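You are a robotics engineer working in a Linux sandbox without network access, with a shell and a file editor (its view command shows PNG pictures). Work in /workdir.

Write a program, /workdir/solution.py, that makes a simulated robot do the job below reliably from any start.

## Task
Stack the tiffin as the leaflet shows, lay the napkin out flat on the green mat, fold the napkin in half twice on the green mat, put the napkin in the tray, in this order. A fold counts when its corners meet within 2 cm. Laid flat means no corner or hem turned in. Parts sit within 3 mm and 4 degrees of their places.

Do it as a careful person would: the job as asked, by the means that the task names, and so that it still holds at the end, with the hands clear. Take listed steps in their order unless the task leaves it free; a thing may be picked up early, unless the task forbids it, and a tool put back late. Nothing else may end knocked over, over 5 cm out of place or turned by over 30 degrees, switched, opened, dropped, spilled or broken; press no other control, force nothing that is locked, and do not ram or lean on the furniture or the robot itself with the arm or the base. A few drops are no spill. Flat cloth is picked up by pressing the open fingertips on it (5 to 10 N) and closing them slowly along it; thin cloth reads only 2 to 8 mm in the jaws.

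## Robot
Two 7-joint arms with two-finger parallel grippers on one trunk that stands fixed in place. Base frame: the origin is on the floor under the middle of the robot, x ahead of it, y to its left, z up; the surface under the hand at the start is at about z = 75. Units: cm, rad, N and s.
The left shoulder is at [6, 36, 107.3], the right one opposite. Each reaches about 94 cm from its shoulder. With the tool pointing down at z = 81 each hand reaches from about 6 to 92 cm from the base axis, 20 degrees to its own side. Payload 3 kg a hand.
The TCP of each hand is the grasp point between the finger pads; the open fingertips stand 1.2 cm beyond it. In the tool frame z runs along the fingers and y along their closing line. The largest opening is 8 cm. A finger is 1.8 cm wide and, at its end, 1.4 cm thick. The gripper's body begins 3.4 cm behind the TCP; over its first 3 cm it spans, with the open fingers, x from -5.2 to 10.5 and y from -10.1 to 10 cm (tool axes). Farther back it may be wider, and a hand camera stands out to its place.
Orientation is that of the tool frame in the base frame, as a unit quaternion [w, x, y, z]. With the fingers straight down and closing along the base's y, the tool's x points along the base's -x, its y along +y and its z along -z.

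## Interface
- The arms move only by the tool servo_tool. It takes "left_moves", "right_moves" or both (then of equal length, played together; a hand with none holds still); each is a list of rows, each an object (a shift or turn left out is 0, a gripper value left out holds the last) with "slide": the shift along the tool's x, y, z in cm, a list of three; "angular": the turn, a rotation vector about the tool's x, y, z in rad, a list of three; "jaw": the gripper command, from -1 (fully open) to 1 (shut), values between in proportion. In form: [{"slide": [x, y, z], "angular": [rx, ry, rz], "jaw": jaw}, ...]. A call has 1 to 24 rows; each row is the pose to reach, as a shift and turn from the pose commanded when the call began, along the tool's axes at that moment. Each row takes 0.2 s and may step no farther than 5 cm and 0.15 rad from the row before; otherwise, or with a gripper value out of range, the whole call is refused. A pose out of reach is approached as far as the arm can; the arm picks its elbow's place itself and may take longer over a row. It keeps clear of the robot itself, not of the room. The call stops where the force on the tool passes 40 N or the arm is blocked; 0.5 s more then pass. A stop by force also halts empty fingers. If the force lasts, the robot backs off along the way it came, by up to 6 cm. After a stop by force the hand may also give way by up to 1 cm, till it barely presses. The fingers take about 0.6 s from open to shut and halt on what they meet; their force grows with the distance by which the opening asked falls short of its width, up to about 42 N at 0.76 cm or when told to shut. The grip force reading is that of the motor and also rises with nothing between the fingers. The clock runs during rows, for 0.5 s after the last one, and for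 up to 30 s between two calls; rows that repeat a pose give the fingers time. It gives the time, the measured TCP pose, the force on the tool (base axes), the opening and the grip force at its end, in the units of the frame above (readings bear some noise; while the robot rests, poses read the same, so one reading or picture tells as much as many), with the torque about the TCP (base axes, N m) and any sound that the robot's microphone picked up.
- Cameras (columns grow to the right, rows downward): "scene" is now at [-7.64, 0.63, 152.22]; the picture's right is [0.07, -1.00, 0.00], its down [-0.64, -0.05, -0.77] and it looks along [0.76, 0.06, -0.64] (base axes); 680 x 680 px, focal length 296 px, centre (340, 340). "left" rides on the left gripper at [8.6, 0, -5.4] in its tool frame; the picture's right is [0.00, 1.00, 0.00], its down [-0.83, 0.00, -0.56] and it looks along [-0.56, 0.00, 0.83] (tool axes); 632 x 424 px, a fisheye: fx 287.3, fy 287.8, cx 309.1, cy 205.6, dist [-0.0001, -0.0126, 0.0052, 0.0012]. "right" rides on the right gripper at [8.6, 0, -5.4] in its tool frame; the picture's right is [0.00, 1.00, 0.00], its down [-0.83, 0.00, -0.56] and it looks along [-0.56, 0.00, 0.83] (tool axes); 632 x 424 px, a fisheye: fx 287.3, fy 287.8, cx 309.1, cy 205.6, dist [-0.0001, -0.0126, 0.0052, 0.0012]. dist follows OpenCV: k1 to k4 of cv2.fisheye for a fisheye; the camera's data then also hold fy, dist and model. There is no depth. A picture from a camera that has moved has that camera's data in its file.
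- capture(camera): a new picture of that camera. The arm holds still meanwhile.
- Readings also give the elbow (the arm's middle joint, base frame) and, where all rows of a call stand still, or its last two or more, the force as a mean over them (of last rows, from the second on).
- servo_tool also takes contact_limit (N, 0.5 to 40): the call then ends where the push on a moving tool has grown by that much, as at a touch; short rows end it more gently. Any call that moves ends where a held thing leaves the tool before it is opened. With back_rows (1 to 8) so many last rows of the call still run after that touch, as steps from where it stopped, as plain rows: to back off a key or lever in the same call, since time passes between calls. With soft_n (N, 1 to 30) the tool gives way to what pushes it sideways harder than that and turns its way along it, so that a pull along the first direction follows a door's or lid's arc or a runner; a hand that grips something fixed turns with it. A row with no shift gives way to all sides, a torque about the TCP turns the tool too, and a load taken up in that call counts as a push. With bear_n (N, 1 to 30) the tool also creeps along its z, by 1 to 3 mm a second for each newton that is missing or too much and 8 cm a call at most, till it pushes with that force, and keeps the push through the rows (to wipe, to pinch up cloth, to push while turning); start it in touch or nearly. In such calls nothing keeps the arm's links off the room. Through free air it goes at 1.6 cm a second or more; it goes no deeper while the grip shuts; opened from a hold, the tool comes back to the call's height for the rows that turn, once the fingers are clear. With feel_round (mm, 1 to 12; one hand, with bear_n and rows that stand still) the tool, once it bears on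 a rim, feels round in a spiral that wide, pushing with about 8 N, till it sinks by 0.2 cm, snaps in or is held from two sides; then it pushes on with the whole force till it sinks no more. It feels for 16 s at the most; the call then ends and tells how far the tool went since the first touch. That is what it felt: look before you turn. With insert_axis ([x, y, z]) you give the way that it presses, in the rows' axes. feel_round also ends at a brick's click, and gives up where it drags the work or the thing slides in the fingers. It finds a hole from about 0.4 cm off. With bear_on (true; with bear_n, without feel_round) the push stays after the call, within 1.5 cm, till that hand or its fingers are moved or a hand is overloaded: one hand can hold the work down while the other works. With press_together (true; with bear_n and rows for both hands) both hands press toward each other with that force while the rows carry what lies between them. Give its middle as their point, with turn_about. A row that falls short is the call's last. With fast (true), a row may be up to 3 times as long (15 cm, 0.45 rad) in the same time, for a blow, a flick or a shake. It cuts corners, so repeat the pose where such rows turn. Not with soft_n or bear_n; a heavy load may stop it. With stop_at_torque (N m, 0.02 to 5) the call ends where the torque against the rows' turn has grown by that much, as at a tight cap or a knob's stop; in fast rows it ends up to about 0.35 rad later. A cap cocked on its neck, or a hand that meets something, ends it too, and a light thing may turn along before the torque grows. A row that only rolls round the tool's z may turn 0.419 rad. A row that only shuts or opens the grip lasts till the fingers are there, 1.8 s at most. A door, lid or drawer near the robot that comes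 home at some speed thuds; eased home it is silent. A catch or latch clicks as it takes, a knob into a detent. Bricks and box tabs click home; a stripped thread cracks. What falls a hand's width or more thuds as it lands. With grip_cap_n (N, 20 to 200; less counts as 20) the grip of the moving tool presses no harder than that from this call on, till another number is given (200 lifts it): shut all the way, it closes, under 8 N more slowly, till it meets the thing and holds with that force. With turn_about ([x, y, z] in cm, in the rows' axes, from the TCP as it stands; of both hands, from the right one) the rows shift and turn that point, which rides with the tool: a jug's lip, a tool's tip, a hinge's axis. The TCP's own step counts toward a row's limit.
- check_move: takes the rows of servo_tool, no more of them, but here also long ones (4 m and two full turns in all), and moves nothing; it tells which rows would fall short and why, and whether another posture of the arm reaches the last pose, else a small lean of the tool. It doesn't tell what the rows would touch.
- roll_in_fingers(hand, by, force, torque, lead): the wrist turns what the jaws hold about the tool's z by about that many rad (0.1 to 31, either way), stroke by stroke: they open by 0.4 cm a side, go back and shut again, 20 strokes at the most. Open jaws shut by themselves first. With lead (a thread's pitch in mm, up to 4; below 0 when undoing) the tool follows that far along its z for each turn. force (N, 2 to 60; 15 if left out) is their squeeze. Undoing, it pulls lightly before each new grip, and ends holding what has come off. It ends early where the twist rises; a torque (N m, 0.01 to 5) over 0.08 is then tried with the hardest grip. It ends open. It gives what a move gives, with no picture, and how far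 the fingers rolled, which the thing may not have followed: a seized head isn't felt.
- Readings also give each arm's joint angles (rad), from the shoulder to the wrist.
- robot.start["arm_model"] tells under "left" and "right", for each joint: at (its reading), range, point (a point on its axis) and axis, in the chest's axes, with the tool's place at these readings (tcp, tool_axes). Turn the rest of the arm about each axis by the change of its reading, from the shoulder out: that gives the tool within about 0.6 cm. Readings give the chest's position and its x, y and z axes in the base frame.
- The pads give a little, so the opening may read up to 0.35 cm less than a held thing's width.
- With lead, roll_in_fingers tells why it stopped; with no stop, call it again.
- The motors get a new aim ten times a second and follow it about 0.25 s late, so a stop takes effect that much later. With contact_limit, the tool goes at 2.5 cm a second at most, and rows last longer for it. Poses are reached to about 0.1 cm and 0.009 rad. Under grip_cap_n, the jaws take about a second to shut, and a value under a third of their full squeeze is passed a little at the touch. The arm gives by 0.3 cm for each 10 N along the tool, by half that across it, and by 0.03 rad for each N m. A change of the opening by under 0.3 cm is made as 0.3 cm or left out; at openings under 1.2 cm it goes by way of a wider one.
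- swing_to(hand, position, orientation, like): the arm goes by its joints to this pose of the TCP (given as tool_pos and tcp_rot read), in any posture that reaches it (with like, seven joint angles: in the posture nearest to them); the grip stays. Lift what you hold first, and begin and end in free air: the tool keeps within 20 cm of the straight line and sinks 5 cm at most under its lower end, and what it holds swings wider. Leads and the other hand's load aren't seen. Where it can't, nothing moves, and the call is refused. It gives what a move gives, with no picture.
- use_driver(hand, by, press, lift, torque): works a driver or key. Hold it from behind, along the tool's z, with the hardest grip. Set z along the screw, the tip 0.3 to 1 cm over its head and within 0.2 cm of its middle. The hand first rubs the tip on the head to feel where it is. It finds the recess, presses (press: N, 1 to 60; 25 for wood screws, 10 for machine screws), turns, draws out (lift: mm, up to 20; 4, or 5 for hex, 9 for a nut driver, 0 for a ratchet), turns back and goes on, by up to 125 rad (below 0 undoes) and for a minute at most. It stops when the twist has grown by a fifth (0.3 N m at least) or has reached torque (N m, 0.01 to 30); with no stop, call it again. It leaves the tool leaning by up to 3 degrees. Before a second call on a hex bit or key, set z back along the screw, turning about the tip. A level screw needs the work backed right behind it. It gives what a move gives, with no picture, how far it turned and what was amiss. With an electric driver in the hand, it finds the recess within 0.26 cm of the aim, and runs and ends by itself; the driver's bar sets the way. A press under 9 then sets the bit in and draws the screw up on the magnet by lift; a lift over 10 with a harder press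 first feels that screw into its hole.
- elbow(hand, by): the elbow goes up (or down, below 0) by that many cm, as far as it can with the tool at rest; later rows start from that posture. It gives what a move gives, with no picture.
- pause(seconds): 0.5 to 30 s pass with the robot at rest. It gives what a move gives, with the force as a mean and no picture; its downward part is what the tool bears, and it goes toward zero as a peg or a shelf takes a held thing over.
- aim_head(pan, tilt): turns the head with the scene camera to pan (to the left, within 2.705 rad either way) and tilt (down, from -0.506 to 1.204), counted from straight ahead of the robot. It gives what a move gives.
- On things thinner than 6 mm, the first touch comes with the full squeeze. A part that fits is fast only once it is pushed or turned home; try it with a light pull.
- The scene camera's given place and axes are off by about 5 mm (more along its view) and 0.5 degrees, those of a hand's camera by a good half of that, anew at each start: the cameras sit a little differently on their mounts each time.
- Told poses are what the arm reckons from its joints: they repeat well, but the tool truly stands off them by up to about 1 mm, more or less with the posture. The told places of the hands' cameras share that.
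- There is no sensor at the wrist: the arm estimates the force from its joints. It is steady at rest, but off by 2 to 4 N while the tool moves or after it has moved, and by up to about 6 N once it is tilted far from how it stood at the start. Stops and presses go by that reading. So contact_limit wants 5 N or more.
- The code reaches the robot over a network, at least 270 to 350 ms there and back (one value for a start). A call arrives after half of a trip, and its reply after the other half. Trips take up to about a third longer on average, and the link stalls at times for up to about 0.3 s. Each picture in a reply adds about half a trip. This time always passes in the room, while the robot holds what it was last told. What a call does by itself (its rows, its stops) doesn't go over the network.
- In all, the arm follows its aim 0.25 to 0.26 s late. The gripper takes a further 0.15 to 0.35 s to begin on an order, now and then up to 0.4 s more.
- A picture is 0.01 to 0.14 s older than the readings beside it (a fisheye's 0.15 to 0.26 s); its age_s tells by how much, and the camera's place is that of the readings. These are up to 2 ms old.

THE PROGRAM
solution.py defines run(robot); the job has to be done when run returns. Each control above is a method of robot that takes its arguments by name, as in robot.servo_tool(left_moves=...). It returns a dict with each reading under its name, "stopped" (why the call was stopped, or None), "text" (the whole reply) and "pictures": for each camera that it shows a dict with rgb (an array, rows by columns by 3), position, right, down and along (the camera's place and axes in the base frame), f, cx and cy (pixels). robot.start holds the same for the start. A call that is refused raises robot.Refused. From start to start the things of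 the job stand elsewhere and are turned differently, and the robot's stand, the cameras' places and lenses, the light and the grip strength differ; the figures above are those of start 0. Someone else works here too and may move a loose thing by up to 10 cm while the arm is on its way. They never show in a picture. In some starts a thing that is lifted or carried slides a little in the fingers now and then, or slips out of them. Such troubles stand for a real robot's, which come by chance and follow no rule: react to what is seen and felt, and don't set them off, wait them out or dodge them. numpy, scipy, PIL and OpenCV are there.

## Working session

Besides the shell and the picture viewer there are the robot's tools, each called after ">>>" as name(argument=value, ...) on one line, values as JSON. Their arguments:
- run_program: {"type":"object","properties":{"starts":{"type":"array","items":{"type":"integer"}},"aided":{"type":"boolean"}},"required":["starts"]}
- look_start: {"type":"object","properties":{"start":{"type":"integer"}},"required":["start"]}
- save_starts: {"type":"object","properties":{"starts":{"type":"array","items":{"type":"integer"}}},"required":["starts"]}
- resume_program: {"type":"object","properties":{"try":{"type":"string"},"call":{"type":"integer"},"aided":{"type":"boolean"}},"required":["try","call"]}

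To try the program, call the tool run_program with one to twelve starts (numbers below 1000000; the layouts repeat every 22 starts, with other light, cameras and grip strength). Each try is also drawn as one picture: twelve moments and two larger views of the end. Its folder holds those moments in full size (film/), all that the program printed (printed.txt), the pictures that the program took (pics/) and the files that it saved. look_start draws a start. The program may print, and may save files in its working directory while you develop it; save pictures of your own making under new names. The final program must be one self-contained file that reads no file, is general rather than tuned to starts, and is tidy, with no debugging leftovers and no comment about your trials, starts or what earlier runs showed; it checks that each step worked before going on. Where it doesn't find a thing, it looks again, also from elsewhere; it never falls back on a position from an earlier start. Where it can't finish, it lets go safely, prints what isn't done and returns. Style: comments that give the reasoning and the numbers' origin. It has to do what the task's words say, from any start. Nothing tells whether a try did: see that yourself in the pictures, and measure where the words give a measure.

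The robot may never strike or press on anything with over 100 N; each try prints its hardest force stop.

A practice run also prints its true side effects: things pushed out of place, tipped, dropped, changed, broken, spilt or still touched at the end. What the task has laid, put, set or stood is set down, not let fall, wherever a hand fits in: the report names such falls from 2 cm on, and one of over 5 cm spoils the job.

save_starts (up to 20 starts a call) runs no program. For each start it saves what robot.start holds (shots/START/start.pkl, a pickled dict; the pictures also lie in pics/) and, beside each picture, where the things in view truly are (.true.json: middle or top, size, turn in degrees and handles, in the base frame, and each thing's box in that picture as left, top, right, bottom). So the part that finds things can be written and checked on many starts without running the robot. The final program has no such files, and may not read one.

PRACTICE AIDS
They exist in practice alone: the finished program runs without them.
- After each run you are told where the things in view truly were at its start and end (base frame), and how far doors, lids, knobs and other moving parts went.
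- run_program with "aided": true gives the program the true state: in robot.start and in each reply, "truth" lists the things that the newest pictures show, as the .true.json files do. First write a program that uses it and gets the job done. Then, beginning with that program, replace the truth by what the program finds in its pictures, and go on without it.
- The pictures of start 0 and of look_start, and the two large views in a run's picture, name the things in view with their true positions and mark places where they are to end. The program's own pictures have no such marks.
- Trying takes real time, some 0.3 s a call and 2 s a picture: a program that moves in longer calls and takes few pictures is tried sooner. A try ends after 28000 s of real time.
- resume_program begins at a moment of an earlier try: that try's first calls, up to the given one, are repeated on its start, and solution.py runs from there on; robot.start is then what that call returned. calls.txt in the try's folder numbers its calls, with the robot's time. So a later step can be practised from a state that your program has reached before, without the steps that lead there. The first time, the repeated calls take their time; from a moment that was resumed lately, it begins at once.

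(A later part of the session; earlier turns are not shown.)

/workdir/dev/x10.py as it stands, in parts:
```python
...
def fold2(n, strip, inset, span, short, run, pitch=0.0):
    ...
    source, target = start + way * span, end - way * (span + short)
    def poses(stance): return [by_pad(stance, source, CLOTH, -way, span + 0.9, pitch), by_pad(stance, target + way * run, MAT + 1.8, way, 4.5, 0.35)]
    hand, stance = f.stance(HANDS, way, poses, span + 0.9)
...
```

```bash
cd /workdir && cat src/g_cloth.py
```

```text
# ---------------------------------------------------------------- handling cloth

AHEAD, LEFT = np.array([1.0, 0.0]), np.array([0.0, 1.0])
CLOTH = MAT + 0.15      # the height of fingertips that press on the napkin
SKIM = 0.028            # with this pitch one pad bears, and the other stands 1 to 2.5 mm higher


def by_pad(stance, spot, z, way, opening=0.0, pitch=0.0):
    """The pose that puts the tip of one pad at (spot, z) and the other pad `opening` farther along `way`.

    The stance gives the yaw and a lean across the closing line; a pitch leans the fingers along `way`.
    """
    p = pose(spot, z + 0.9 * np.linalg.norm(stance[4:]), stance[3], stance[4:] + way * pitch)
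    _, y, fingers = tool_axes(p).T
    p[:3] += y * np.sign(y[:2] @ way) * opening / 2 - fingers * 1.2
    return p


def leaning(hand, yaw, poses, most=0.55):
    """The stance at this yaw that leans the least, yet reaches all of `poses(stance)` or comes nearest to it.

    It leans across the closing line, so that both pads stay on the surface. Towards the camera it can
    lean by 0.28 only before that meets the table.
    """
    stance = pose((0, 0), 0, yaw)
    side = np.sign(heading(yaw) @ heading(azimuth(hand, poses(stance)[-1])))
    for lean in np.arange(0.0, min(most, 0.28 if side > 0 else most) + 0.01, 0.04):
        stance = pose((0, 0), 0, yaw, heading(yaw) * side * lean)
        if all(stretch(hand, p) < 70.0 for p in poses(stance)):
            break
    return stance


def within_reach(hand, xy, z, yaw):
    """A pose in free air, leaning away from the shoulder as far as the arm needs it."""
    for lean in np.arange(0.0, 0.8, 0.05):
        p = pose(xy, z, yaw, heading(azimuth(hand, xy)) * lean)
        if stretch(hand, p) < 69.5:
            break
    return p


def paired(hand, spot, z, way, opening=0.0, pitch=0.0):
    """A pose for working with both hands side by side, closing along `way`.

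    Both cameras point to the right, away from the tiffin; near the robot the left wrist doesn't get quite round.
    """
    yaw = nearest_turn(bearing(way) + PI / 2, PI / 2, PI)
    if hand == 'left':
        yaw = min(yaw, azimuth(hand, spot) + 2.0)

    def poses(stance):
        return [by_pad(stance, spot, z, way, opening, pitch)]

    return poses(leaning(hand, yaw, poses))[0]


class Fingers:
    """Takes, lays and smooths cloth."""

    def __init__(self, cell):
        self.cell, self.arms = cell, cell.arms

    def stance(self, hands, way, poses, opening, ignore=()):
        """(hand, stance) that does best at closing along `way` in all of `poses(stance)`, or None."""
        best, best_merit = None, -math.inf
        busy = min(hands, key=lambda hand: abs(self.arms.at[hand][1]))
        for hand, half_turns in itertools.product(hands, range(-2, 3)):
            yaw = nearest_turn(bearing(way) + PI / 2, 0, PI) + half_turns * PI
            leans = [pose((0, 0), 0, yaw, heading(yaw) * lean) for lean in (-0.3, -0.15, 0.15, 0.28)]
            # Near its shoulder the forearm hangs almost straight down; a lean would make the wrist flip.
            for stance in [leaning(hand, yaw, poses)] + leans * (stretch(hand, poses(leans[1])[0]) > 45):
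                if all(reaches(hand, p) for p in poses(stance)):
                    gap = min(self.cell.clearance(p, opening, ignore) for p in poses(stance))
                    merit = min(gap, 1.2) - 4 * np.linalg.norm(stance[4:]) - 0.1 * abs(yaw - self.arms.at[hand][3]) \
                        - 0.5 * (hand != busy)
                    if gap > 0.3 and merit > best_merit:
                        best, best_merit = (hand, stance), merit
        return best

    def press(self, poses, opening, force, aside=(0.0, 0.0)):
        """Sets the fingertips down in {hand: pose} and bears on them. False if they don't get there.

        A single hand comes down so far aside, and covers the rest of its way low over the table.
        """
        arms, hands = self.arms, list(poses)
        over = {hand: shifted(p, z=p[2] + 5.0) for hand, p in poses.items()}
        if all(dist(arms.at[hand][:2], p[:2]) < 12 and abs(arms.at[hand][3] - p[3]) < 0.1 and arms.at[hand][2] < 85
               for hand, p in poses.items()):
            there = arms.move({hand: [shifted(arms.at[hand], z=p[2]), p] for hand, p in over.items()}, opening=opening)
        elif len(hands) == 1:
            there = self.cell.travel(hands[0], shifted(over[hands[0]], aside), opening=opening) \
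                and (not np.any(aside) or arms.go(hands[0], over[hands[0]], step=3.0))
        else:
            there = self.cell.fly(over, opening=opening)
        if not there:
            return False
        if arms.move({hand: [shifted(p, z=p[2] + 1.2)] for hand, p in poses.items()}, step=1.0, contact_limit=8):
            arms.touch(hands, min(p[2] for p in poses.values()) - 0.7)
        return all(arms.at[hand][2] < p[2] + 3.0 for hand, p in poses.items()) \
            and arms.jaws(hands, None, None, None, bear_n=force)

    def gather(self, poses, opening, drifts, aside=(0.0, 0.0)):
        """Presses the open fingers on the cloth and shuts them slowly. True if every hand then holds some.

        A hand follows its drift by half of what it closes: so the pad on that side stays where it is.
        """
        arms = self.arms
        if not self.press(poses, opening, 7, aside):
            return False
        for _ in range(4):
            width = max(arms.width(hand) for hand in poses)
            widths = [*np.arange(width - 0.3, 1.3, -0.3)[:21], 0, 0, 0]
            if not arms.play({hand: [(shifted(arms.at[hand], drifts[hand] * (width - w) / 2 * (width > 1.3)), w) for w in widths]
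                              for hand in poses}, bear_n=7):
                arms.jaws(poses, None, None, None, None, bear_n=7)      # a stop takes the push off
            elif max(arms.width(hand) for hand in poses) < 0.6:
                break
        return all(arms.holds(hand) and arms.width(hand) < 2.0 for hand in poses)

    def open_pinch(self, opening, drifts):
        """Sets both hands' fingertips down and opens them on the cloth, which draws the pleat between them flat."""
        arms = self.arms
        arms.touch(HANDS, MAT + TIP - 0.5)
        arms.jaws(HANDS, None, None, None, bear_n=8)
        widths = [*np.arange(1.3, opening, 0.33), opening, opening, opening]
        arms.play({hand: [(shifted(arms.at[hand], drifts[hand] * late / 2), w) for late, w in zip([0, 0] + widths, widths)]
                   for hand in HANDS}, bear_n=8)
        arms.rise(HANDS, TABLE + 9, step=1.5)

    def scoop(self, hands, edge, out, span=6.2, z=CLOTH, ignore=()):
        """Takes all the layers at an edge: one pad pins the cloth `span` inside it, the other pushes it up.

        Gives the hand that holds it, or None.
        """
        def poses(stance):
            return [by_pad(stance, edge - out * span, z, out, span + 0.9)]

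        plan = self.stance(hands, out, poses, span + 0.9, ignore)
        if plan and self.gather({plan[0]: poses(plan[1])[0]}, span + 0.9, {plan[0]: -out}):
            return plan[0]
        return None

    def hang_up(self, left, height, most=30.0):
        """Lifts what both hands hold, takes the left hand to that place and the right one beside it, and draws
        the cloth taut, which undoes the creases between them. Gives their span."""
        arms = self.arms
        arms.move({hand: [within_reach(hand, arms.at[hand][:2], MAT + height, arms.at[hand][3])] for hand in HANDS}, step=3.0)
        start, line = dict(arms.at), arms.at['left'][:2] - arms.at['right'][:2]
        span, ways = max(np.linalg.norm(line), 19.5), {hand: [] for hand in HANDS}
        for share in (0.33, 0.67, 1.0):
            spot = start['left'][:2] + (left - start['left'][:2]) * share
            line_now = heading(bearing(line) + (PI / 2 - bearing(line)) * share) * span
            for hand, xy in zip(HANDS, (spot, spot - line_now)):
                yaw = start[hand][3] + (paired(hand, xy, MAT + height, AHEAD)[3] - start[hand][3]) * share
                ways[hand].append(within_reach(hand, xy, MAT + height, yaw))
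        arms.move(ways, step=3.0)
        # A hem is taut at about 23. A diagonal goes on giving, and past 30 the napkin narrows to a rope.
        slack = arms.go('right', shifted(arms.at['right'], LEFT * min(span - most, 0.0)), step=0.35, contact_limit=5)
        print('tight', span, dist(arms.at['left'][:2], arms.at['right'][:2]), arms.reply['left_wrist_force'], arms.reply['right_wrist_force'])
        return dist(arms.at['left'][:2], arms.at['right'][:2]) - 0.7 * (not slack)

    def let_go(self, hand):
        self.arms.jaws([hand], 2.5, 4.5, 4.5)
        self.arms.rise([hand], TABLE + 12, step=2.5)

    def lay(self, poses_at, hang, run_up=5.0, landing=((3.0, 2.8, 0.9), (0.0, 1.3, 1.0))):
        """Lays what hangs `hang` below the fingertips, so that it trails out flat behind them.

        `poses_at(back, height, pitch)` gives {hand: pose} that far short of the end and over the surface.
        """
        arms = self.arms
        start = poses_at(hang + run_up, hang + 3.0, 0.0)
        arms.move({hand: [shifted(arms.at[hand], z=p[2]), p, p, p, p] for hand, p in start.items()}, step=2.5)
        path = [poses_at(*point) for point in ((hang + run_up - 1.0, hang + 1.0, 0.0), (0.57 * hang, 0.48 * hang, 0.6), *landing)]
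        return all(arms.holds(hand) for hand in start) \
            and arms.move({hand: [poses[hand] for poses in path] for hand in start}, step=1.5) \
            and all(arms.holds(hand) for hand in start)

    def sweep(self, poses_at, run, opening=4.5, pull=0.0):
        """Lets go of what has been laid and tips the pleat that was held forward, with the trailing pad.

        `poses_at(ahead, height, opening)` gives {hand: pose} with that pad so far on and over the surface.
        Bearing on the pleat, it may then pull it farther, which draws all the layers behind it taut.
        """
        arms = self.arms
        path = [(poses_at(0.0, 1.5, w), w) for w in (1.5, (1.5 + opening) / 2, opening, opening, opening)]
        path += [(poses_at(ahead, 1.3, opening), None) for ahead in np.linspace(0, run, math.ceil(run / 0.8) + 1)[1:]]
        hands, last = list(path[0][0]), path[-1][0]
        arms.play({hand: [(poses[hand], w) for poses, w in path] for hand in hands})
        arms.touch(hands, min(arms.at[hand][2] for hand in hands) - 1.5)
        arms.jaws(hands, None, None, None, bear_n=6)
        if pull:
            self.peek('before pull')
            goal = poses_at(run + pull, 1.3, opening)
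            arms.move({hand: [arms.at[hand] + goal[hand] - last[hand]] for hand in hands}, step=0.4, bear_n=6)
        lift = [poses_at(run + pull - 0.3, 2.5, opening), poses_at(run + pull - 2.0, 6.5, opening)]
        arms.move({hand: [poses[hand] for poses in lift] for hand in hands}, step=2.0)

    def peek(self, tag):
        pass

    def stroke(self, pin, way, first, last, pitch=0.0, z=CLOTH):
        """Pins the cloth with one pad and strokes it along `way` with the other, from one opening to another.

        Level, the stroking pad draws a pleat out. With a slight pitch it skims over flat cloth,
        so that it can't drag that along, and turns over only what lies folded back or stands up.
        """
        arms = self.arms

        def poses(stance, openings=(first, last)):
            return [by_pad(stance, pin, z, way, opening, pitch) for opening in openings]

        plan = self.stance(HANDS, way, poses, last)
        if plan is None:
            return False
        hand, stance = plan
        if not self.press({hand: poses(stance)[0]}, first, 6):
            return False
        # The jaws follow their orders two rows later than the arm, so the arm gets its own that much later.
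        widths = [*np.arange(max(first + 0.5, 1.3), last, 0.5), last, last, last]
        path = poses(stance, [first, first] + widths)
        arms.play({hand: [(arms.at[hand] + p - path[0], w) for p, w in zip(path, widths)]}, bear_n=6)
        arms.rise([hand], z + 5.5, step=1.5)
        return True

    def drag(self, spot, shift, z=CLOTH):
        """Bears on the cloth with the shut fingers and slides it along. False if no hand can."""
        for way in (AHEAD, LEFT, unit(AHEAD + LEFT), unit(AHEAD - LEFT)):
            def poses(stance):
                return [by_pad(stance, xy, z, way) for xy in (spot, spot + shift)]

            plan = self.stance(HANDS, way, poses, 0.0)
            if plan and self.press({plan[0]: poses(plan[1])[0]}, 0.0, 5):
                self.arms.go(plan[0], shifted(self.arms.at[plan[0]], shift), step=0.6, bear_n=5)
                self.arms.rise([plan[0]], z + 5.5, step=1.5, opening=1.5)
                return True
        return False

    def put_down(self, hands=HANDS):
        """Lowers whatever the hands hold to the mat, lets go and takes them out of the way."""
        arms = self.arms
        for hand in sorted(hands, key=arms.holds):
            if arms.holds(hand) and arms.at[hand][2] > TABLE + 8 and not arms.holds(OTHER[hand]) or \
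                    arms.holds(hand) and hand == 'left' and arms.at[hand][1] > self.cell.mat[1] + 12:
                low = pose(self.cell.mat[:2] - (12, 0), MAT + 3.0, azimuth(hand, self.cell.mat[:2]))
                arms.go(hand, within_reach(hand, arms.at[hand][:2], TABLE + 40, arms.at[hand][3]),
                        within_reach(hand, low[:2] + (12, 0), TABLE + 40, low[3]), low, step=3.0)
            if arms.holds(hand) or arms.at[hand][2] < TABLE + 8:
                self.let_go(hand)
            self.cell.park(hand)
```

```bash
cd /workdir && cat src/h_napkin.py
```

```text
# ---------------------------------------------------------------- the napkin

class Napkin:
    """Lays the napkin flat, folds it twice and puts it in the tray. What goes wrong is begun anew."""

    def __init__(self, cell):
        self.cell, self.arms, self.fingers = cell, cell.arms, Fingers(cell)
        self.mat = cell.mat[:2]
        self.near_edge = self.mat[0] - cell.mat[3] / 2
        # The napkin's line on the mat, which leaves the hands room beside the tiffin.
        self.lane = self.mat[1] - 2.0
        self.place = None
        self.tray = None

    def finish(self):
        self.find_tray()
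        for _ in range(4):
            flat = self.spread()
            strip = self.fold_across(flat)
            quarter = strip and self.fold_along(strip)
            if quarter and self.put_in_tray(quarter):
                return
            self.fingers.put_down()
        raise GiveUp('the napkin does not stay folded')

    # ------------------------------------------------------------ looking

    def nearer(self, xy):
        return 'left' if xy[1] > 5 else 'right'

    def find_tray(self, hands=HANDS):
        places = ([self.tray[0]] if self.tray else []) + [self.mat + (-9, y) for y in (-33, -45, -22, 33)]
        for place in places:
            hand = self.nearer(place) if len(hands) > 1 else hands[0]
            self.tray = find_tray(self.cell.look(hand, place, 32, back=6), place)
            if self.tray is not None:
                rim = box_points((-10.2, 10.2), (-10.2, 10.2), (TRAY_RIM, TRAY_RIM), (15, 15, 1))
                rim = rim[np.abs(rim[:, :2]).max(1) > 10]
                self.cell.obstacles['tray'] = turned(rim, self.tray[1]) + lifted(self.tray[0], 0.0)
                return
        raise GiveUp('the tray is not to be seen')

    def look(self, z=CLOTH):
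        """A sight of the whole napkin: where it was last, else anywhere on the table."""
        places = [self.place] * (self.place is not None) \
            + [self.mat + shift for shift in ((14, -34), (0, 0), (-22, 0), (-12, -36), (10, 34), (-22, 30))]
        for place in places:
            hand = self.nearer(place)
            for turn in (0.0, 0.7, -0.7):
                sight = Sight(self.cell.look(hand, place, 32, turn - 0.7 * azimuth(hand, place), 7), place, z)
                if not sight.found:
                    break
                if sight.whole and dist(sight.centre, place) < 9:
                    self.place = sight.centre
                    return sight
                place = sight.centre
        raise GiveUp('the napkin is not to be seen')

    # ------------------------------------------------------------ laying it flat

    def spread(self):
        """Works on the napkin till it lies flat on the mat, and gives its square."""
        laid = 0
        for _ in range(14):
            sight = self.look()
            if sight.area < 0.52 * NAPKIN ** 2:     # folded once, it covers one half at most
                laid = 0
                self.open_up(sight)
            else:
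                square = Square(sight)
                if laid and square.fit > 0.75 and square.gaps.max() < 5.5 and self.on_mat(square, 1.5):
                    sight, square = self.smooth(sight, square)
                    if self.is_flat(square) and self.on_mat(square, 0.3):
                        return square
                laid += 1
                # What is turned under and doesn't drop out by itself comes on top when the napkin is turned over.
                if not (self.turn_over(sight, square) if laid % 3 == 0 else self.draw_home(sight)):
                    self.open_up(self.look())
            self.fingers.put_down()
        raise GiveUp('the napkin does not come to lie flat')

    def take_corner(self, sight):
        """Takes the likeliest corner in reach, by its looks and by how far it sticks out. Gives the hand, or None."""
        tips = sorted(sight.tips(), key=lambda tip: -tip.likeness - 0.04 * dist(tip.place, sight.centre))
        for hand, tip in itertools.product(('right', 'left'), tips):
            if self.fingers.stance([hand], tip.out, lambda stance: [
                    by_pad(stance, tip.place - tip.out * 4.5, CLOTH, tip.out, 5.4)], 5.4):
                print('tip', hand, tip)
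                return self.fingers.scoop([hand], tip.place, tip.out, 4.5)
        raise GiveUp('the napkin is out of reach')

    def trail(self):
        """Hangs the napkin from the right hand and trails it out from the mat towards that arm's shoulder."""
        arms, y = self.arms, self.mat[1] - 14.0
        end = np.array([max(self.near_edge - 13.0, 6.0 + math.sqrt(max(46.0 ** 2 - (y + 36.0) ** 2, 0.0))), y])
        yaw, way = 0.6, heading(0.6)
        self.place = end + way * 17.0
        here, start = arms.at['right'], within_reach('right', end + way * 34.0, TABLE + 37.0, yaw)
        return arms.go('right', within_reach('right', here[:2], TABLE + 20.0, here[3]),
                       within_reach('right', here[:2] + 0.2 * (start[:2] - here[:2]), start[2], here[3]),
                       start, start, start, step=3.5) \
            and arms.go('right', within_reach('right', end + way * 31.0, TABLE + 27.0, yaw),
                        pose(end + way * 15.0, TABLE + 12.0, yaw), pose(end, TABLE + 3.8, yaw), step=2.5) \
            and arms.holds('right')

    def take_second(self, hand, fits):
        """Takes the likeliest corner for which `fits(tip, distance)` holds, while the other hand holds a first one."""
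        holder = self.arms.at[OTHER[hand]]
        view = self.place + ((0, 8) if hand == 'left' else (-2, -13))
        sight = Sight(self.cell.look(hand, view, 31, -0.5 * azimuth(hand, self.place), 7), self.place)
        tips = sight.tips() if sight.found else []
        print('tips', sight.area, [(dist(t.place, holder[:2]), t.likeness) for t in tips])
        # The next corner along a hem is about 24 from the holder's fingers.
        for tip in sorted(tips, key=lambda tip: 0.05 * abs(dist(tip.place, holder[:2]) - 24.0) - tip.likeness):
            line, distance = unit(tip.place - holder[:2]), dist(tip.place, holder[:2])
            if distance < 18.5 or not 0.2 < bearing(line * SIDE[hand]) < 2.0 or not fits(tip, distance):
                continue
            out = across(line) * np.sign(across(line) @ (tip.place - sight.centre))
            edge, back = (edge_in_lane(sight.border, tip.place - line * 2.4, way, 0.5) for way in (out, -out))
            span = np.clip(dist(edge, back) - 1.2, 3.0, 4.5)
            upright = paired(hand, edge - out * span, CLOTH, out, span + 0.9)
            away = by_pad(pose((0, 0), 0, upright[3], line * -0.25), edge - out * span, CLOTH, out, span + 0.9)
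            for p in (upright, away):
                if apart(p, holder) and reaches(hand, p) and self.cell.clearance(p, span + 0.9) > 0.3:
                    print('second', tip, p, span)
                    # Straight from above, the right hand would meet the left forearm.
                    return self.fingers.gather({hand: p}, span + 0.9, {hand: -out}, line * 7.0 * (hand == 'right'))
        return False

    def open_up(self, sight):
        """Opens a crumpled napkin.

        Trailed by one corner it shows a second, mostly the opposite one. Stretched between these it
        lies down as a triangle, whose apex is a neighbour of both.
        """
        if self.take_corner(sight) == 'right' and self.trail() and self.take_second('left', lambda tip, distance: True):
            ends = self.lay_by_two(self.mat[0] + 5.5, NAPKIN - 4.5, 22.0)
            if ends:
                self.release({'right': ends['right']}, 3.0)
                # The left hand holds on, turned and leaning so as to leave room at the apex.
                self.arms.go('left', shifted(self.arms.at['left'], AHEAD * 3.0, MAT + 3.0),
                             pose(ends['left'] + AHEAD * 3.5, MAT + 3.0, 1.1, heading(1.1) * -0.12), step=1.5)
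                if self.take_second('right', lambda tip, distance: tip.likeness > 0.4 and tip.out[0] < -0.85 and distance < 27):
                    self.release(self.lay_by_two(self.mat[0] + 7.0, NAPKIN - 4.5), 4.3)

    def lay_by_two(self, x, hang, leftmost=math.inf):
        """Stretches what the hands hold and lays it towards the leaflet, till they are at x. Gives {hand: place}."""
        left = np.array([x, min(self.mat[1] + 10.0, leftmost)])     # the left hand's body then just passes the tiffin
        span = min(self.fingers.hang_up(left - AHEAD * (hang + 5.0), hang + 3.0), 26.0)
        self.place = left - (9.0, 11.5)
        return self.lay_pair({'left': left, 'right': left - LEFT * span}, hang)

    def lay_pair(self, ends, hang):
        laid = self.fingers.lay(lambda back, height, pitch: {
            hand: paired(hand, end - AHEAD * back, MAT + height, AHEAD, 0.0, 0.33 * pitch) for hand, end in ends.items()}, hang)
        return ends if laid else {}

    def release(self, ends, run, pull=0.0):
        if ends:
            self.fingers.sweep(lambda ahead, height, opening: {
                hand: paired(hand, end + AHEAD * ahead, MAT + height, AHEAD, opening, 0.35) for hand, end in ends.items()}, run, 3.5, pull)

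    def fit_together(self, poses, opening):
        return apart(*poses.values()) and all(
            self.cell.clearance(p, opening) > 0.3 and stretch(hand, p) < 70.5 for hand, p in poses.items())

    def turn_over(self, sight, square):
        """Takes a near side by both its ends, lets the napkin hang and lays it on the mat, other side up."""
        for k in sorted(range(4), key=lambda k: square.gaps.reshape(4, -1)[k].sum()):
            line = unit(square.corners[k] - square.corners[(k + 1) % 4])
            out, middle = across(line), square.on_side(k, 0.5)
            if not 0.3 < bearing(line) < 2.0:
                continue
            offsets = sight.border - middle
            band = offsets[offsets @ out > (offsets @ out).max() - 8.0] @ line
            edges = {hand: edge_in_lane(sight.border, middle + line * end, out)
                     for hand, end in (('left', band.max() - 2.5), ('right', band.min() + 2.5))}
            poses = {hand: paired(hand, edge - out * 6.2, CLOTH, out, 7.1) for hand, edge in edges.items()}
            held = 6.2 + np.mean([(middle - edge) @ out for edge in edges.values()])
            print('turn_over', k, edges, held, [self.cell.clearance(p, 7.1) for p in poses.values()])
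            if self.fit_together(poses, 7.1):
                if self.fingers.gather(poses, 7.1, {hand: -out for hand in HANDS}):
                    self.release(self.lay_by_two(self.near_edge + 0.3 + NAPKIN - held, NAPKIN - held), 4.7)
                return True
        return False

    def near_corners(self, sight):
        """The sight and {hand: corner} of the near hem, once that is drawn out far enough for two hands.

        The triangle's crease leaves a pleat, which draws the left corner in.
        """
        for last in (False, False, True):
            corners = {hand: sight.border[np.argmax(sight.border @ (-1, SIDE[hand]))] for hand in HANDS}
            if last or dist(*corners.values()) > 24.0:
                break
            side = unit(sight.border[np.argmax(sight.border @ (1, -1))] - corners['right'])
            shift = corners['right'] + across(side) * (NAPKIN - 1.5) - corners['left']
            spot = corners['left'] + unit(side - across(side)) * 2.4
            print('drag', corners, shift)
            if not any(self.fingers.drag(spot, unit(shift) * min(np.linalg.norm(shift), 10.0) * share) for share in (1.0, 0.75, 0.5)):
                break
            sight = self.look()
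        return sight, corners

    def draw_home(self, sight):
        """Pinches the near hem at both ends, lets the napkin hang and lays it on the mat from the far side."""
        span, poses, held = 5.0, {}, {}
        sight, corners = self.near_corners(sight)
        line = unit(corners['left'] - corners['right'])
        out = across(line)
        for hand, corner in corners.items():
            edge = edge_in_lane(sight.border, corner - line * SIDE[hand] * 2.2, out)
            # Astride the mat's edge, the outer pad would hang in the air.
            held[hand] = span + max(1.7, (self.near_edge + 0.8 - edge[0]) * (edge[0] > self.near_edge - 1.7 - span - 1.0))
            poses[hand] = paired(hand, edge - out * held[hand], CLOTH, out, span)
        print('draw_home', corners, held)
        if not self.fit_together(poses, span):
            return False
        if not self.fingers.gather(poses, span, {hand: -out for hand in HANDS}):
            return True
        hang, left = NAPKIN + 1.2 - min(held.values()), np.array([self.near_edge + 8.0, self.mat[1] + 10.0])
        apart_by = self.fingers.hang_up(left, hang + 4.0, NAPKIN - 4.2)
        ends = {hand: np.array([self.near_edge + 2.0 + held[hand], left[1] - apart_by * (hand == 'right')]) for hand in HANDS}
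        self.place = self.mat + (-1.0, -1.5)

        def poses_at(back, height, pitch):
            low = {hand: paired(hand, end + AHEAD * back, MAT + height, -AHEAD, 0.0, 0.3 * pitch) for hand, end in ends.items()}
            return low if height < 6 else {hand: within_reach(hand, p[:2], p[2], p[3]) for hand, p in low.items()}

        # The hem hangs 2.5 below the fingertips. They come down on it last, going back a little, so that it slides outwards.
        if self.fingers.lay(poses_at, hang, 1.2, ((-0.8, 3.8, 1.0), (-0.6, 1.9, 1.0), (0.0, 0.9, 0.0))):
            self.fingers.open_pinch(8.0, {hand: LEFT * SIDE[hand] * 0.1 - AHEAD * 1.1 for hand in HANDS})
        return True

    def on_mat(self, shape, leeway):
        offsets = turned(lifted(shape.corners - self.mat, 0.0), -self.cell.mat[2])[:, :2]
        return np.all(np.abs(offsets) < self.cell.mat[3:] / 2 + leeway)

    @staticmethod
    def is_flat(square):
        return square.gaps.max() < 1.8 and square.gaps[::14].max() < 1.4 and square.excess < 1.0 and square.fit > 0.88

    def smooth(self, sight, square):
        """Strokes turned-in corners and hems out, as long as that helps. Those turned under it can't get at."""
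        for turn in range(4):
            print('square', sight.area, square.fit, square.excess, square.gaps.reshape(4, -1).max(1), square.gaps.sum())
            gaps, done = square.gaps.copy(), []
            for k in np.argsort(-gaps)[:np.sum(gaps >= 1.1)]:
                foot = square.feet[k]
                if len(done) < 5 and all(dist(foot, other) > 7.0 for other in done) and self.stroke_out(square, k, turn):
                    done.append(foot)
            if not done:
                break
            before, sight = square.gaps.max(), self.look()
            square = Square(sight)
            if self.is_flat(square) or square.gaps.max() > before - 0.2 and turn > 0:
                break
        print('square', sight.area, square.fit, square.excess, square.gaps.reshape(4, -1).max(1), square.gaps.sum())
        return sight, square

    def stroke_out(self, square, k, turn):
        """Strokes towards the k-th point of the hems, as squarely as there is room for."""
        foot, gap, corner = square.feet[k], square.gaps[k], (k + 2) // 14 % 4
        at_corner = (k + 2) % 14 < 5 and square.gaps[14 * corner] > 0.7 * gap or k % 14 == 0
        if at_corner:
            foot, gap = square.feet[14 * corner], square.gaps[14 * corner]
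        out = unit((square.corners[corner] if at_corner else square.on_side(k // 14, 0.5)) - square.centre)
        print('stroke', k, gap, foot, out)
        if turn % 2 == 0 and (corner < 2 if at_corner else k < 14):
            # The near hem has been held: what is left of that pleat lies up to 7 inside it.
            out = unit(square.on_side(0, 0.5) - square.centre)
            share = np.clip(corner if at_corner else k / 14, 0.08, 0.92)
            foot = edge_in_lane(square.border, square.on_side(0, share), out)
            if self.fingers.stroke(foot - out * 7.0, out, 4.2, min(4.5 + gap, 8.0)):
                return True
        # A flap reaches as far inside the fold as the hem is missing outside it.
        return any(self.fingers.stroke(foot - out * gap - way * np.clip(8.0 - 2 * gap, 2.4, 7.0), way, 0.0, 8.0, SKIM)
                   for way in (heading(bearing(out) + aside) for aside in (0.0, 0.35, -0.35, 0.7, -0.7)))

    # ------------------------------------------------------------ folding

    PINCH, RUN, INSET, SPAN = 6.0, 3.3, 6.8, 6.2

    def fold_across(self, flat):
        """Pinches the middle line up at both its ends and lays the hanging halves down together."""
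        spots = {'left': flat.on_side(3, 0.5), 'right': flat.on_side(1, 0.5)}
        line = unit(spots['left'] - spots['right'])
        way, span = -across(line), dist(*spots.values()) - 4.6
        poses = {hand: paired(hand, spot - line * SIDE[hand] * 2.3 - way * self.PINCH / 2, CLOTH, way, self.PINCH) for hand, spot in spots.items()}
        if not self.fingers.gather(poses, self.PINCH, {hand: np.zeros(2) for hand in HANDS}):
            return None
        ends = {hand: np.array([self.mat[0] + 9.3 - self.RUN, self.lane + SIDE[hand] * span / 2]) for hand in HANDS}
        self.place = np.array([self.mat[0] + 4.5, self.lane])
        if not self.lay_pair(ends, NAPKIN / 2 - 3.0):
            return None
        self.release(ends, self.RUN, 2.0)
        strip = Quad(self.look(CLOTH + 0.3).border)
        print('strip', strip.corners.ravel(), strip.lengths, strip.gaps, strip.excess)
        for share in (0.5, 0.12, 0.88):
            print('crease', self.fingers.stroke(strip.on_side(2, share) - strip.out[2] * 1.6, -strip.out[2], 0.0, 8.0, 0.0, CLOTH + 0.2))
        strip = Quad(self.look(CLOTH + 0.3).border)
        print('strip', strip.corners.ravel(), strip.lengths, strip.gaps, strip.excess)
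        return strip if strip.lengths[1::2].max() < 15.0 and strip.lengths[::2].min() > 25.0 else None

    def fold_along(self, strip):
        """Turns one half of the strip over like a page, and irons out the hem that was held."""
        fingers, arms = self.fingers, self.arms
        span = self.SPAN

        def lane(inset):
            return strip.on_side(1, inset / strip.lengths[1]), strip.on_side(3, 1 - inset / strip.lengths[3])

        start, end = lane(self.INSET)
        way = unit(end - start)
        source, target, run = start + way * span, end - way * (span + 0.5), span / 2 + 0.9

        def poses(stance):
            return [by_pad(stance, source, CLOTH, -way, span + 0.9), by_pad(stance, target + way * run, MAT + 1.8, way, 4.5, 0.35)]

        hand, stance = fingers.stance(HANDS, way, poses, span + 0.9) or (None, None)
        print('fold_along', hand, stance)
        if hand is None or not fingers.gather({hand: poses(stance)[0]}, span + 0.9, {hand: way}):
            return None
        path = [by_pad(stance, source + (target - source) * share, MAT + height, way, 0.0, 0.33 * pitch)
                for share, height, pitch in ((0.03, 2, 0), (0.25, 7, 0.2), (0.65, 7, 0.8), (0.92, 3.5, 1), (1, 2, 1))]
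        if not (arms.go(hand, *path, step=1.5) and arms.holds(hand)):
            return None
        fingers.peek('turned')
        fingers.sweep(lambda ahead, height, opening: {
            hand: by_pad(stance, target + way * ahead, MAT + 0.4 + height, way, opening, 0.35)}, run)
        self.place = lane(6.8)[1] - way * 7.0
        for inset in (2.3, 10.0):
            print('iron', fingers.stroke(lane(inset)[1] - way * 8.3, way, 0.0, 8.0, SKIM, CLOTH + 0.4))
        quarter = Quad(self.look(CLOTH + 0.6).border)
        print('quarter', quarter.corners.ravel(), quarter.lengths, quarter.gaps, quarter.excess)
        for share in (0.17, 0.75):
            print('crease', fingers.stroke(quarter.on_side(1, share) + way * 1.6, way, 0.0, 8.0, 0.0, CLOTH + 0.4))
        quarter = Quad(self.look(CLOTH + 0.6).border)
        print('quarter', quarter.corners.ravel(), quarter.lengths, quarter.gaps, quarter.excess)
        return quarter

    def put_in_tray(self, quarter):
        """Tows the folded napkin over the rim by its last fold, which holds all four layers."""
        fingers, arms = self.fingers, self.arms
        self.find_tray()
        middle, turn = self.tray
        edge, out = quarter.on_side(1, 0.5), quarter.out[1]
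        hands = sorted(HANDS, key=lambda hand: max(dist(SHOULDER[hand][:2], xy) for xy in (edge, middle)))
        hand = fingers.scoop(hands[:1], edge, out, 4.5, CLOTH + 0.4)
        if hand is None:
            return False
        way = heading(nearest_turn(turn, bearing(middle - edge), PI / 2))
        stops = [edge - out * 4.5, edge - out * 1.0, middle - way * 13.0, middle + way * 2.0]
        tail, yaw = stops[0] - out * 7.5, arms.at[hand][3]
        for begin, stop in zip(stops, stops[1:]):
            path = []
            for spot in np.linspace(begin, stop, math.ceil(dist(begin, stop) / 1.5) + 1)[1:]:
                # The hand turns with the napkin, whose drag acts about 7.5 behind it.
                tail = spot - unit(spot - tail) * 7.5
                yaw = nearest_turn(bearing(spot - tail) + PI / 2, yaw, PI)
                path.append(within_reach(hand, spot, TRAY_RIM + 1.3 + TIP, yaw))
            if not (arms.go(hand, *path, step=1.6) and arms.holds(hand)):
                return False
            fingers.peek('towed')
        stance, self.place = pose((0, 0), 0, nearest_turn(bearing(way) + PI / 2, yaw, PI)), middle
        end = middle + way * 3.0
        arms.go(hand, by_pad(stance, middle + way * 5.0, TRAY_FLOOR + 2.5, way, 0.0, 0.2), by_pad(stance, end, TRAY_FLOOR + 1.0, way, 0.0, 0.2), step=1.0)
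        fingers.peek('down')
        fingers.sweep(lambda ahead, height, opening: {
            hand: by_pad(stance, end + way * ahead, TRAY_FLOOR + height, way, opening, 0.2)}, 1.0, 3.5)
        laid = Quad(self.look(TRAY_FLOOR + 0.8).border)
        print('laid', laid.corners.ravel(), laid.lengths, laid.gaps, laid.excess)
        return True
```

```bash
cd /workdir && sed -i 's/by_pad(stance, source, CLOTH, -way, span + 0.9, pitch), by_pad/by_pad(stance, source, CLOTH, -way, span + 0.9, -pitch), by_pad/' dev/x10.py && grep -n "span + 0.9, -pitch" dev/x10.py && dev/mk.sh x6 x10 x11 && cat dev/r.sh dev/mk.sh dev/x6.py && cat src/a_core.py
```

```text
51:    def poses(stance): return [by_pad(stance, source, CLOTH, -way, span + 0.9, -pitch), by_pad(stance, target + way * run, MAT + 1.8, way, 4.5, 0.35)]
99:    def poses(stance): return [by_pad(stance, spot, CLOTH + 0.4, out, span + 0.9, -pitch)]
#!/bin/bash
# compact log of a resume
sed 's/ sides \[.*\] max/ max/; s/  */ /g' /workdir/runs/$1*/log.txt | awk '/^ @/{t=$0; next} {print $0 t; t=""}' | cut -c1-200
#!/bin/bash
cd /workdir; cat src/[a-y]_*.py dev/dbg.py $(for x in "$@"; do echo dev/$x.py; done) > solution.py; python3 -c "import ast;ast.parse(open('solution.py').read())"
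print = log
VARIANT = 0
NPIC = [0]
def picture(self, hand):
    r = self.arms.robot.capture(camera=hand); NPIC[0] += 1
    t = truth(r, 'napkin')
    if t and self.mat is not None:
        c = np.array(t['own_corners'])
        log('  pic%d' % NPIC[0], hand[0], 't%d' % self.arms.reply['time_s'], ' '.join('%.1f,%.1f,%.1f' % (p[0], p[1], p[2] - 75.2) for p in c), 'open', t['lies_open'], 'top %.1f' % (t['top_z'] - 75.2), 'sides', np.round(np.linalg.norm(c - np.roll(c, -1, 0), axis=1), 1), 'max %.1f' % np.linalg.norm(c[:, None] - c, axis=-1).max())
    return Picture(r['pictures'][hand], self.arms.at[hand], self.arms.width(hand), self.mounts[hand])
Cell.picture = picture
def traced(cls, name):
    f = getattr(cls, name)
    def g(self, *a, **k):
        if cls is Napkin: log('>', name)
        r = f(self, *a, **k)
        if cls is not Napkin: log('   .', name, r, [round(self.arms.width(h), 2) for h in HANDS])
        return r
    setattr(cls, name, g)
for n in ('open_up', 'turn_over', 'draw_home', 'fold_across', 'fold_along', 'put_in_tray'): traced(Napkin, n)
for n in ('gather', 'lay'): traced(Fingers, n)
def fake_tiffin(cell):
    t = Tiffin(cell); t.axis = cell.mat[:2] + (-8.5, 24.5); t.bail = 0.0; t.count = 4; t.note_obstacles()
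def main(robot):
    cell = Cell(robot)
    cell.survey()
    log('mat', cell.mat)
    fake_tiffin(cell)
    n = Napkin(cell)
    n.find_tray()
    flat = n.spread()
    strip = n.fold_across(flat)
    quarter = strip and n.fold_along(strip)
    quarter and n.put_in_tray(quarter)
"""Stack the tiffin, lay the napkin flat on the mat, fold it twice and put it in the tray.

Units are cm, rad and N, in the base frame. A hand's pose is [x, y, z, yaw, tx, ty]: the TCP, the turn
about the vertical (0: closing along y, camera towards the robot) and the lean of the fingers towards
(tx, ty). Yaw is not wrapped, so that a turn always goes the way that the wrist can follow.
"""
import collections
import itertools
import math

import cv2
import numpy as np
from scipy import ndimage, optimize, spatial
from scipy.spatial.transform import Rotation

PI = math.pi
HANDS = ('left', 'right')
OTHER = {'left': 'right', 'right': 'left'}
SIDE = {'left': 1.0, 'right': -1.0}
SHOULDER = {'left': np.array([6.0, 36.0, 107.3]), 'right': np.array([6.0, -36.0, 107.3])}
TABLE = 75.0    # given with the task
MAT = 75.2      # the mat is 2 mm thick
TIP = 1.35      # the TCP stands this high over a surface when the fingertips touch it


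class GiveUp(Exception):
    """A step cannot be finished."""


# ---------------------------------------------------------------- geometry

def unit(v):
    v = np.asarray(v, float)
    return v / (np.linalg.norm(v) + 1e-12)


def heading(angle):
    return np.array([math.cos(angle), math.sin(angle)])


def bearing(v):
    return math.atan2(v[1], v[0])


def across(v):
    """v turned a quarter to the left."""
    return np.array([-v[1], v[0]])


def dist(a, b):
    return float(np.linalg.norm(np.asarray(a, float) - b))


def nearest_turn(angle, to, period=2 * PI):
    return to + (angle - to + period / 2) % period - period / 2


def pose(xy, z, yaw=0.0, lean=(0.0, 0.0)):
    return np.array([xy[0], xy[1], z, yaw, lean[0], lean[1]], float)


def shifted(p, xy=(0.0, 0.0), z=None):
    """The pose moved sideways by xy and, if given, to the height z."""
    return pose(p[:2] + xy, p[2] if z is None else z, p[3], p[4:])


def tool_axes(p):
    turn = Rotation.from_rotvec([p[5], -p[4], 0.0]) * Rotation.from_rotvec([0.0, 0.0, p[3]])
    return turn.as_matrix() * [-1.0, 1.0, -1.0]


def pose_from(position, quaternion, yaw_near):
    axes = Rotation.from_quat([*quaternion[1:], quaternion[0]]).as_matrix()
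    lean = unit(axes[:2, 2]) * math.acos(np.clip(-axes[2, 2], -1, 1))
    upright = Rotation.from_rotvec([-lean[1], lean[0], 0.0]).as_matrix() @ axes
    return pose(position, position[2], nearest_turn(bearing(-upright[:2, 0]), yaw_near), lean)


# ---------------------------------------------------------------- motion

class Arms:
    """Moves the hands through poses in the base frame."""

    def __init__(self, robot):
        self.robot = robot
        self.at = {hand: np.zeros(6) for hand in HANDS}
        self.shut = {hand: False for hand in HANDS}
        self.note(robot.start)

    def note(self, reply):
        self.reply = reply
        for hand in HANDS:
            self.at[hand] = pose_from(reply[hand + '_tool_pos'], reply[hand + '_tcp_rot'], self.at[hand][3])
        return reply

    def width(self, hand):
        return self.reply[hand + '_gripper_width']

    def holds(self, hand):
        """Shut on nothing the jaws read 0; cloth or a tin's wall keeps them 1.5 mm or more apart."""
        return self.shut[hand] and self.width(hand) > 0.05

    def play(self, rows, **options):
        """Plays {hand: [(pose, opening or None), ...]}. False if a call was stopped."""
        lead_in = self.between([self.at[hand] for hand in rows], [path[0][0] for path in rows.values()], 4.6)[:-1]
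        rows = {hand: [(poses[i], None) for poses in lead_in] + list(rows[hand]) for i, hand in enumerate(rows)}
        base = dict(self.at)
        for first in range(0, len(next(iter(rows.values()))), 24):
            moves = {}
            for hand, path in rows.items():
                axes = tool_axes(base[hand])
                moves[hand + '_moves'] = part = []
                for p, opening in path[first:first + 24]:
                    part.append({'slide': (axes.T @ (p[:3] - base[hand][:3])).tolist(),
                                 'angular': Rotation.from_matrix(axes.T @ tool_axes(p)).as_rotvec().tolist()})
                    if opening is not None:
                        part[-1]['jaw'] = float(np.clip(1 - opening / 4, -1, 1))
                        self.shut[hand] = opening == 0
                base[hand] = self.at[hand] = p
            if self.note(self.robot.servo_tool(**moves, **options))['stopped']:
                return False
        return True

    @staticmethod
    def between(start, end, step):
        """The hands' poses on the way from start to end, in steps that a row can take."""
        start, change = np.array(start), np.array(end) - start
        shift = np.linalg.norm(change[:, :3], axis=1).max()
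        turn = (np.abs(change[:, 3]) + np.linalg.norm(change[:, 4:], axis=1)).max()
        count = max(1, math.ceil(shift / step - 1e-6), math.ceil(turn / 0.14 - 1e-6))
        return [start + change * k / count for k in range(1, count + 1)]

    def move(self, ways, step=4.5, opening=None, **options):
        """Takes the hands through {hand: [pose, ...]}, in rows of up to `step` cm. True if they got there.

        The hands pass their n-th poses together. The last row is drawn out, so that the arm has
        settled when the call ends and its reading can stand for the commanded pose.
        """
        points = [np.array([self.at[hand] for hand in ways])]
        for leg in range(max(len(way) for way in ways.values())):
            points += self.between(points[-1], [way[min(leg, len(way) - 1)] for way in ways.values()], step)
        last = points[-1] - points[-2]
        if np.abs(last[:, :3]).max() > 1.0 or np.abs(last[:, 3:]).max() > 0.04:
            points[-1:] = [points[-1] - last * rest for rest in (0.4, 0.1, 0.0)]
        return self.play({hand: [(p[i], opening) for p in points[1:]] for i, hand in enumerate(ways)}, **options) \
            and all(dist(self.at[hand][:3], way[-1][:3]) < 2.0 for hand, way in ways.items())

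    def go(self, hand, *way, **options):
        return self.move({hand: way}, **options)

    def rise(self, hands, z, **options):
        return self.move({hand: [shifted(self.at[hand], z=max(z, self.at[hand][2]))] for hand in hands}, **options)

    def touch(self, hands, z):
        """Lowers the hands to z at most, 1.5 cm a second, till they meet something. True if they did."""
        return not self.move({hand: [shifted(self.at[hand], z=z)] for hand in hands}, step=0.3, contact_limit=5)

    def jaws(self, hands, *openings, **options):
        return self.play({hand: [(self.at[hand], opening) for opening in openings] for hand in hands}, **options)
```

>>> resume_program(try="061_start72", call=94, aided=true)

```text
start 72: the program ran to its end; ended at 515 s after 107 calls; force stops 0; side effects: none; picture: runs/064_start72/film.png
truly, at the start (base frame, cm): rice tin middle [54.4, 50.8, 77.3], turned -113.0 degrees; dal tin middle [72.5, 37.0, 77.3], turned -90.0 degrees; stew tin middle [68.7, 54.4, 77.3], turned -95.0 degrees; tiffin lid middle [86.0, 46.8, 76.7], turned -118.0 degrees; napkin middle [84.3, -23.9, 76.7], its own corners [[83.0, -14.0, 75.3], [88.5, -20.8, 75.1], [91.6, -30.3, 75.1], [76.8, -23.1, 75.1]], 26% lying open; green mat top [66.5, 12.5, 75.2], turned 90.0 degrees; tray top [58.6, -17.7, 75.5], turned -87.0 degrees; tiffin carrier middle [58.7, 37.0, 82.0], turned -90.0 degrees; tray middle [58.6, -17.7, 76.4], turned -87.0 degrees; spice scoop middle [59.0, 68.0, 75.5], turned -20.0 degrees
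truly, at the end (base frame, cm): rice tin middle [54.4, 50.8, 77.3], turned -113.0 degrees; dal tin middle [72.5, 37.0, 77.3], turned -90.0 degrees; stew tin middle [68.7, 54.4, 77.3], turned -95.0 degrees; tiffin lid middle [86.0, 46.8, 76.7], turned -118.0 degrees; napkin middle [58.8, -18.8, 75.9], its own corners [[65.3, -12.3, 76.1], [64.7, -12.1, 76.1], [64.5, -12.1, 76.2], [64.9, -12.0, 75.6]], 26% lying open; green mat top [66.5, 12.5, 75.2], turned 90.0 degrees; tray top [58.6, -17.7, 75.5], turned -87.0 degrees; tray middle [58.6, -17.7, 76.4], turned -87.0 degrees; spice scoop middle [59.0, 68.0, 75.5], turned -20.0 degrees; salt cup middle [58.0, 76.5, 77.0], turned -90.0 degrees; turmeric cup middle [58.0, 85.5, 77.0], turned -90.0 degrees
```

```bash
cd /workdir && dev/r.sh 064 && ls runs/064_start72/pics | wc -l && cat dev/z.py
```

```text
 pic1 l t269 52.7,-2.8,0.6 50.8,24.5,0.1 78.3,26.0,0.1 77.8,-1.0,1.4 open 0.97 top 1.4 max 38.5
 !! 286.1 ['stopped in row 9 (right hand): the held thing left the tool; the commanded pose is now the measured one']
 . gather True (0.19 0.19)
gather True (0.19 0.19)
 pic2 r t290 54.1,-2.9,0.9 52.4,24.7,0.1 76.9,25.9,0.1 76.5,-1.2,1.4 open 0.89 top 1.8 max 36.7 @ pinched
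 . lay True (0.19 0.19)
lay True
 pic3 r t298 63.9,-3.2,0.8 64.8,24.3,0.4 65.4,24.6,0.3 65.1,-2.9,0.1 open 0.45 top 2.6 max 27.8 @ laid
 pic4 r t307 64.6,-3.2,0.9 65.3,24.2,0.4 65.9,24.5,0.3 65.8,-3.0,0.1 open 0.49 top 1.6 max 27.7 @ released
 pic5 l t326 65.1,-3.2,1.3 65.3,24.2,0.4 65.9,24.5,0.3 65.8,-3.0,0.1 open 0.49 top 1.5 max 27.7 @ dab
 pic6 l t337 65.1,-3.0,1.3 65.4,24.2,0.4 65.9,24.5,0.4 65.9,-3.0,0.1 open 0.49 top 1.3 max 27.5 @ dab
 pic7 l t341 65.1,-3.0,1.3 65.4,24.2,0.4 65.9,24.5,0.4 65.9,-3.0,0.1 open 0.49 top 1.3 max 27.5
quad [65.08 24.37 65.07 -3.34 78. -2.74 78.65 23.83] [27.71 12.95 26.58 13.58] [0.63 0.24 0.32 0.19] 0.4
 . gather True (0.35 3.46)
gather True 0.35
 pic8 l t357 65.0,-2.8,1.2 68.6,22.7,0.3 69.0,22.9,0.3 65.9,-3.0,0.1 open 0.43 top 2.8 max 26.1 @ scooped
 pic9 l t361 65.1,-2.8,1.3 68.1,8.1,0.9 68.6,8.2,0.9 65.9,-3.0,0.1 open 0.26 top 4.2 max 11.6 @ turned
 pic10 l t371 65.2,-2.9,1.4 66.5,-1.1,4.0 67.1,1.5,4.7 65.9,-3.0,0.1 open 0.26 top 4.7 max 6.5 @ swept
 pic11 l t387 65.0,-3.1,0.5 65.3,-3.4,0.6 65.4,-3.2,0.6 65.6,-3.1,0.1 open 0.26 top 1.6 max 0.7 @ stroked
 pic12 l t402 65.0,-3.1,0.6 65.6,-3.5,0.6 65.7,-3.3,0.7 65.6,-3.1,0.1 open 0.26 top 1.3 max 0.8 @ stroked
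 pic13 l t417 65.0,-3.1,0.6 65.6,-3.5,0.6 65.6,-3.1,0.7 65.6,-3.1,0.1 open 0.26 top 1.3 max 0.8 @ dab
 pic14 r t429 65.0,-3.1,0.6 65.6,-3.5,0.6 65.6,-3.1,0.7 65.6,-3.1,0.1 open 0.26 top 1.3 max 0.8
quad [64.74 9.66 64.74 -3.28 77.97 -2.8 77.71 9.93] [12.94 13.25 12.74 12.97] [0.4 0.54 0.03 0.09] 0.28
 pic15 r t432 65.0,-3.1,0.6 65.6,-3.5,0.6 65.6,-3.1,0.7 65.6,-3.1,0.1 open 0.26 top 1.3 max 0.8
plans ((0.06 left [71.27 7.82 76.77 -3.12 0. -0.06]) (0.1 right [71.18 7.81 76.84 0.02 0.08 -0.06]))
 . gather True (0.38 8.0)
 pic16 l t457 65.4,-4.3,0.5 66.0,-4.8,0.4 66.0,-4.6,0.5 65.4,-3.3,0.1 open 0.21 top 3.5 max 1.6 @ scooped
 pic17 l t462 65.6,2.5,0.3 66.3,2.7,0.3 66.2,2.8,0.4 65.6,2.8,0.1 open 0.19 top 6.7 max 0.7 @ towed [62.6 12.7 80.1 -2.2]
 pic18 l t467 66.8,5.3,0.4 66.6,6.0,0.4 66.5,5.9,0.5 66.5,5.3,0.1 open 0.18 top 6.6 max 0.8 @ towed [56.7 2.5 80.3 -0.5]
 pic19 l t471 65.0,-2.7,0.6 64.5,-2.4,0.4 64.4,-2.6,0.5 64.7,-2.8,0.1 open 0.19 top 6.8 max 0.6 @ towed [ 58.3 -11.2 80.5 0. ]
 pic20 l t474 65.5,-12.1,0.7 64.9,-11.8,0.7 64.7,-11.8,0.8 65.1,-11.7,0.3 open 0.18 top 6.6 max 0.9 @ towed [ 58.7 -20.2 80.2 0. ]
 pic21 l t477 65.2,-12.5,0.8 64.7,-12.2,0.9 64.5,-12.2,0.9 64.9,-12.1,0.3 open 0.21 top 3.8 max 0.8 @ down
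 pic22 l t482 65.2,-12.4,0.9 64.7,-12.1,0.9 64.5,-12.2,1.0 64.9,-12.0,0.3 open 0.25 top 2.3 max 0.8 @ let go
 pic23 r t494 65.2,-12.4,0.9 64.7,-12.1,0.9 64.5,-12.2,1.0 64.9,-12.0,0.3 open 0.25 top 2.3 max 0.8
quad [ 51.66 -12.94 52.62 -25.35 65.08 -24.55 65.06 -12.2 ] [12.45 12.49 12.34 13.42] [0.16 0.31 0.39 0.38] 0.48
 pic24 r t508 65.3,-12.3,0.9 64.7,-12.1,0.9 64.5,-12.1,1.0 64.9,-12.0,0.4 open 0.26 top 2.0 max 0.8 @ dab
 pic25 r t514 65.3,-12.3,0.9 64.7,-12.1,0.9 64.5,-12.1,1.0 64.9,-12.0,0.4 open 0.26 top 2.0 max 0.8
quad [ 51.66 -12.8 52.61 -25.15 65.18 -24.54 65.19 -12.17] [12.38 12.58 12.37 13.54] [0.26 0.21 0.33 0.41] 0.51
50
# usage: z.py RUN cols half px start:pic ...   (circles: where the true corners appear)
import sys; sys.path.insert(0,'/workdir/dev')
from off import *
ims=[]
for a in sys.argv[5:]:
    s,ns=a.split(':')
    for n in ns.split(','):
        P,C=shot('%s_start%s'%(sys.argv[1],s),int(n)); S=Sight(P,C[:,:2].mean(0))
        ims.append(zoom(P,C,S.centre if S.found else C[:,:2].mean(0),float(sys.argv[3]),float(sys.argv[4]),s+':'+n))
sheet('/workdir/v/a.png',ims,int(sys.argv[2]))
```

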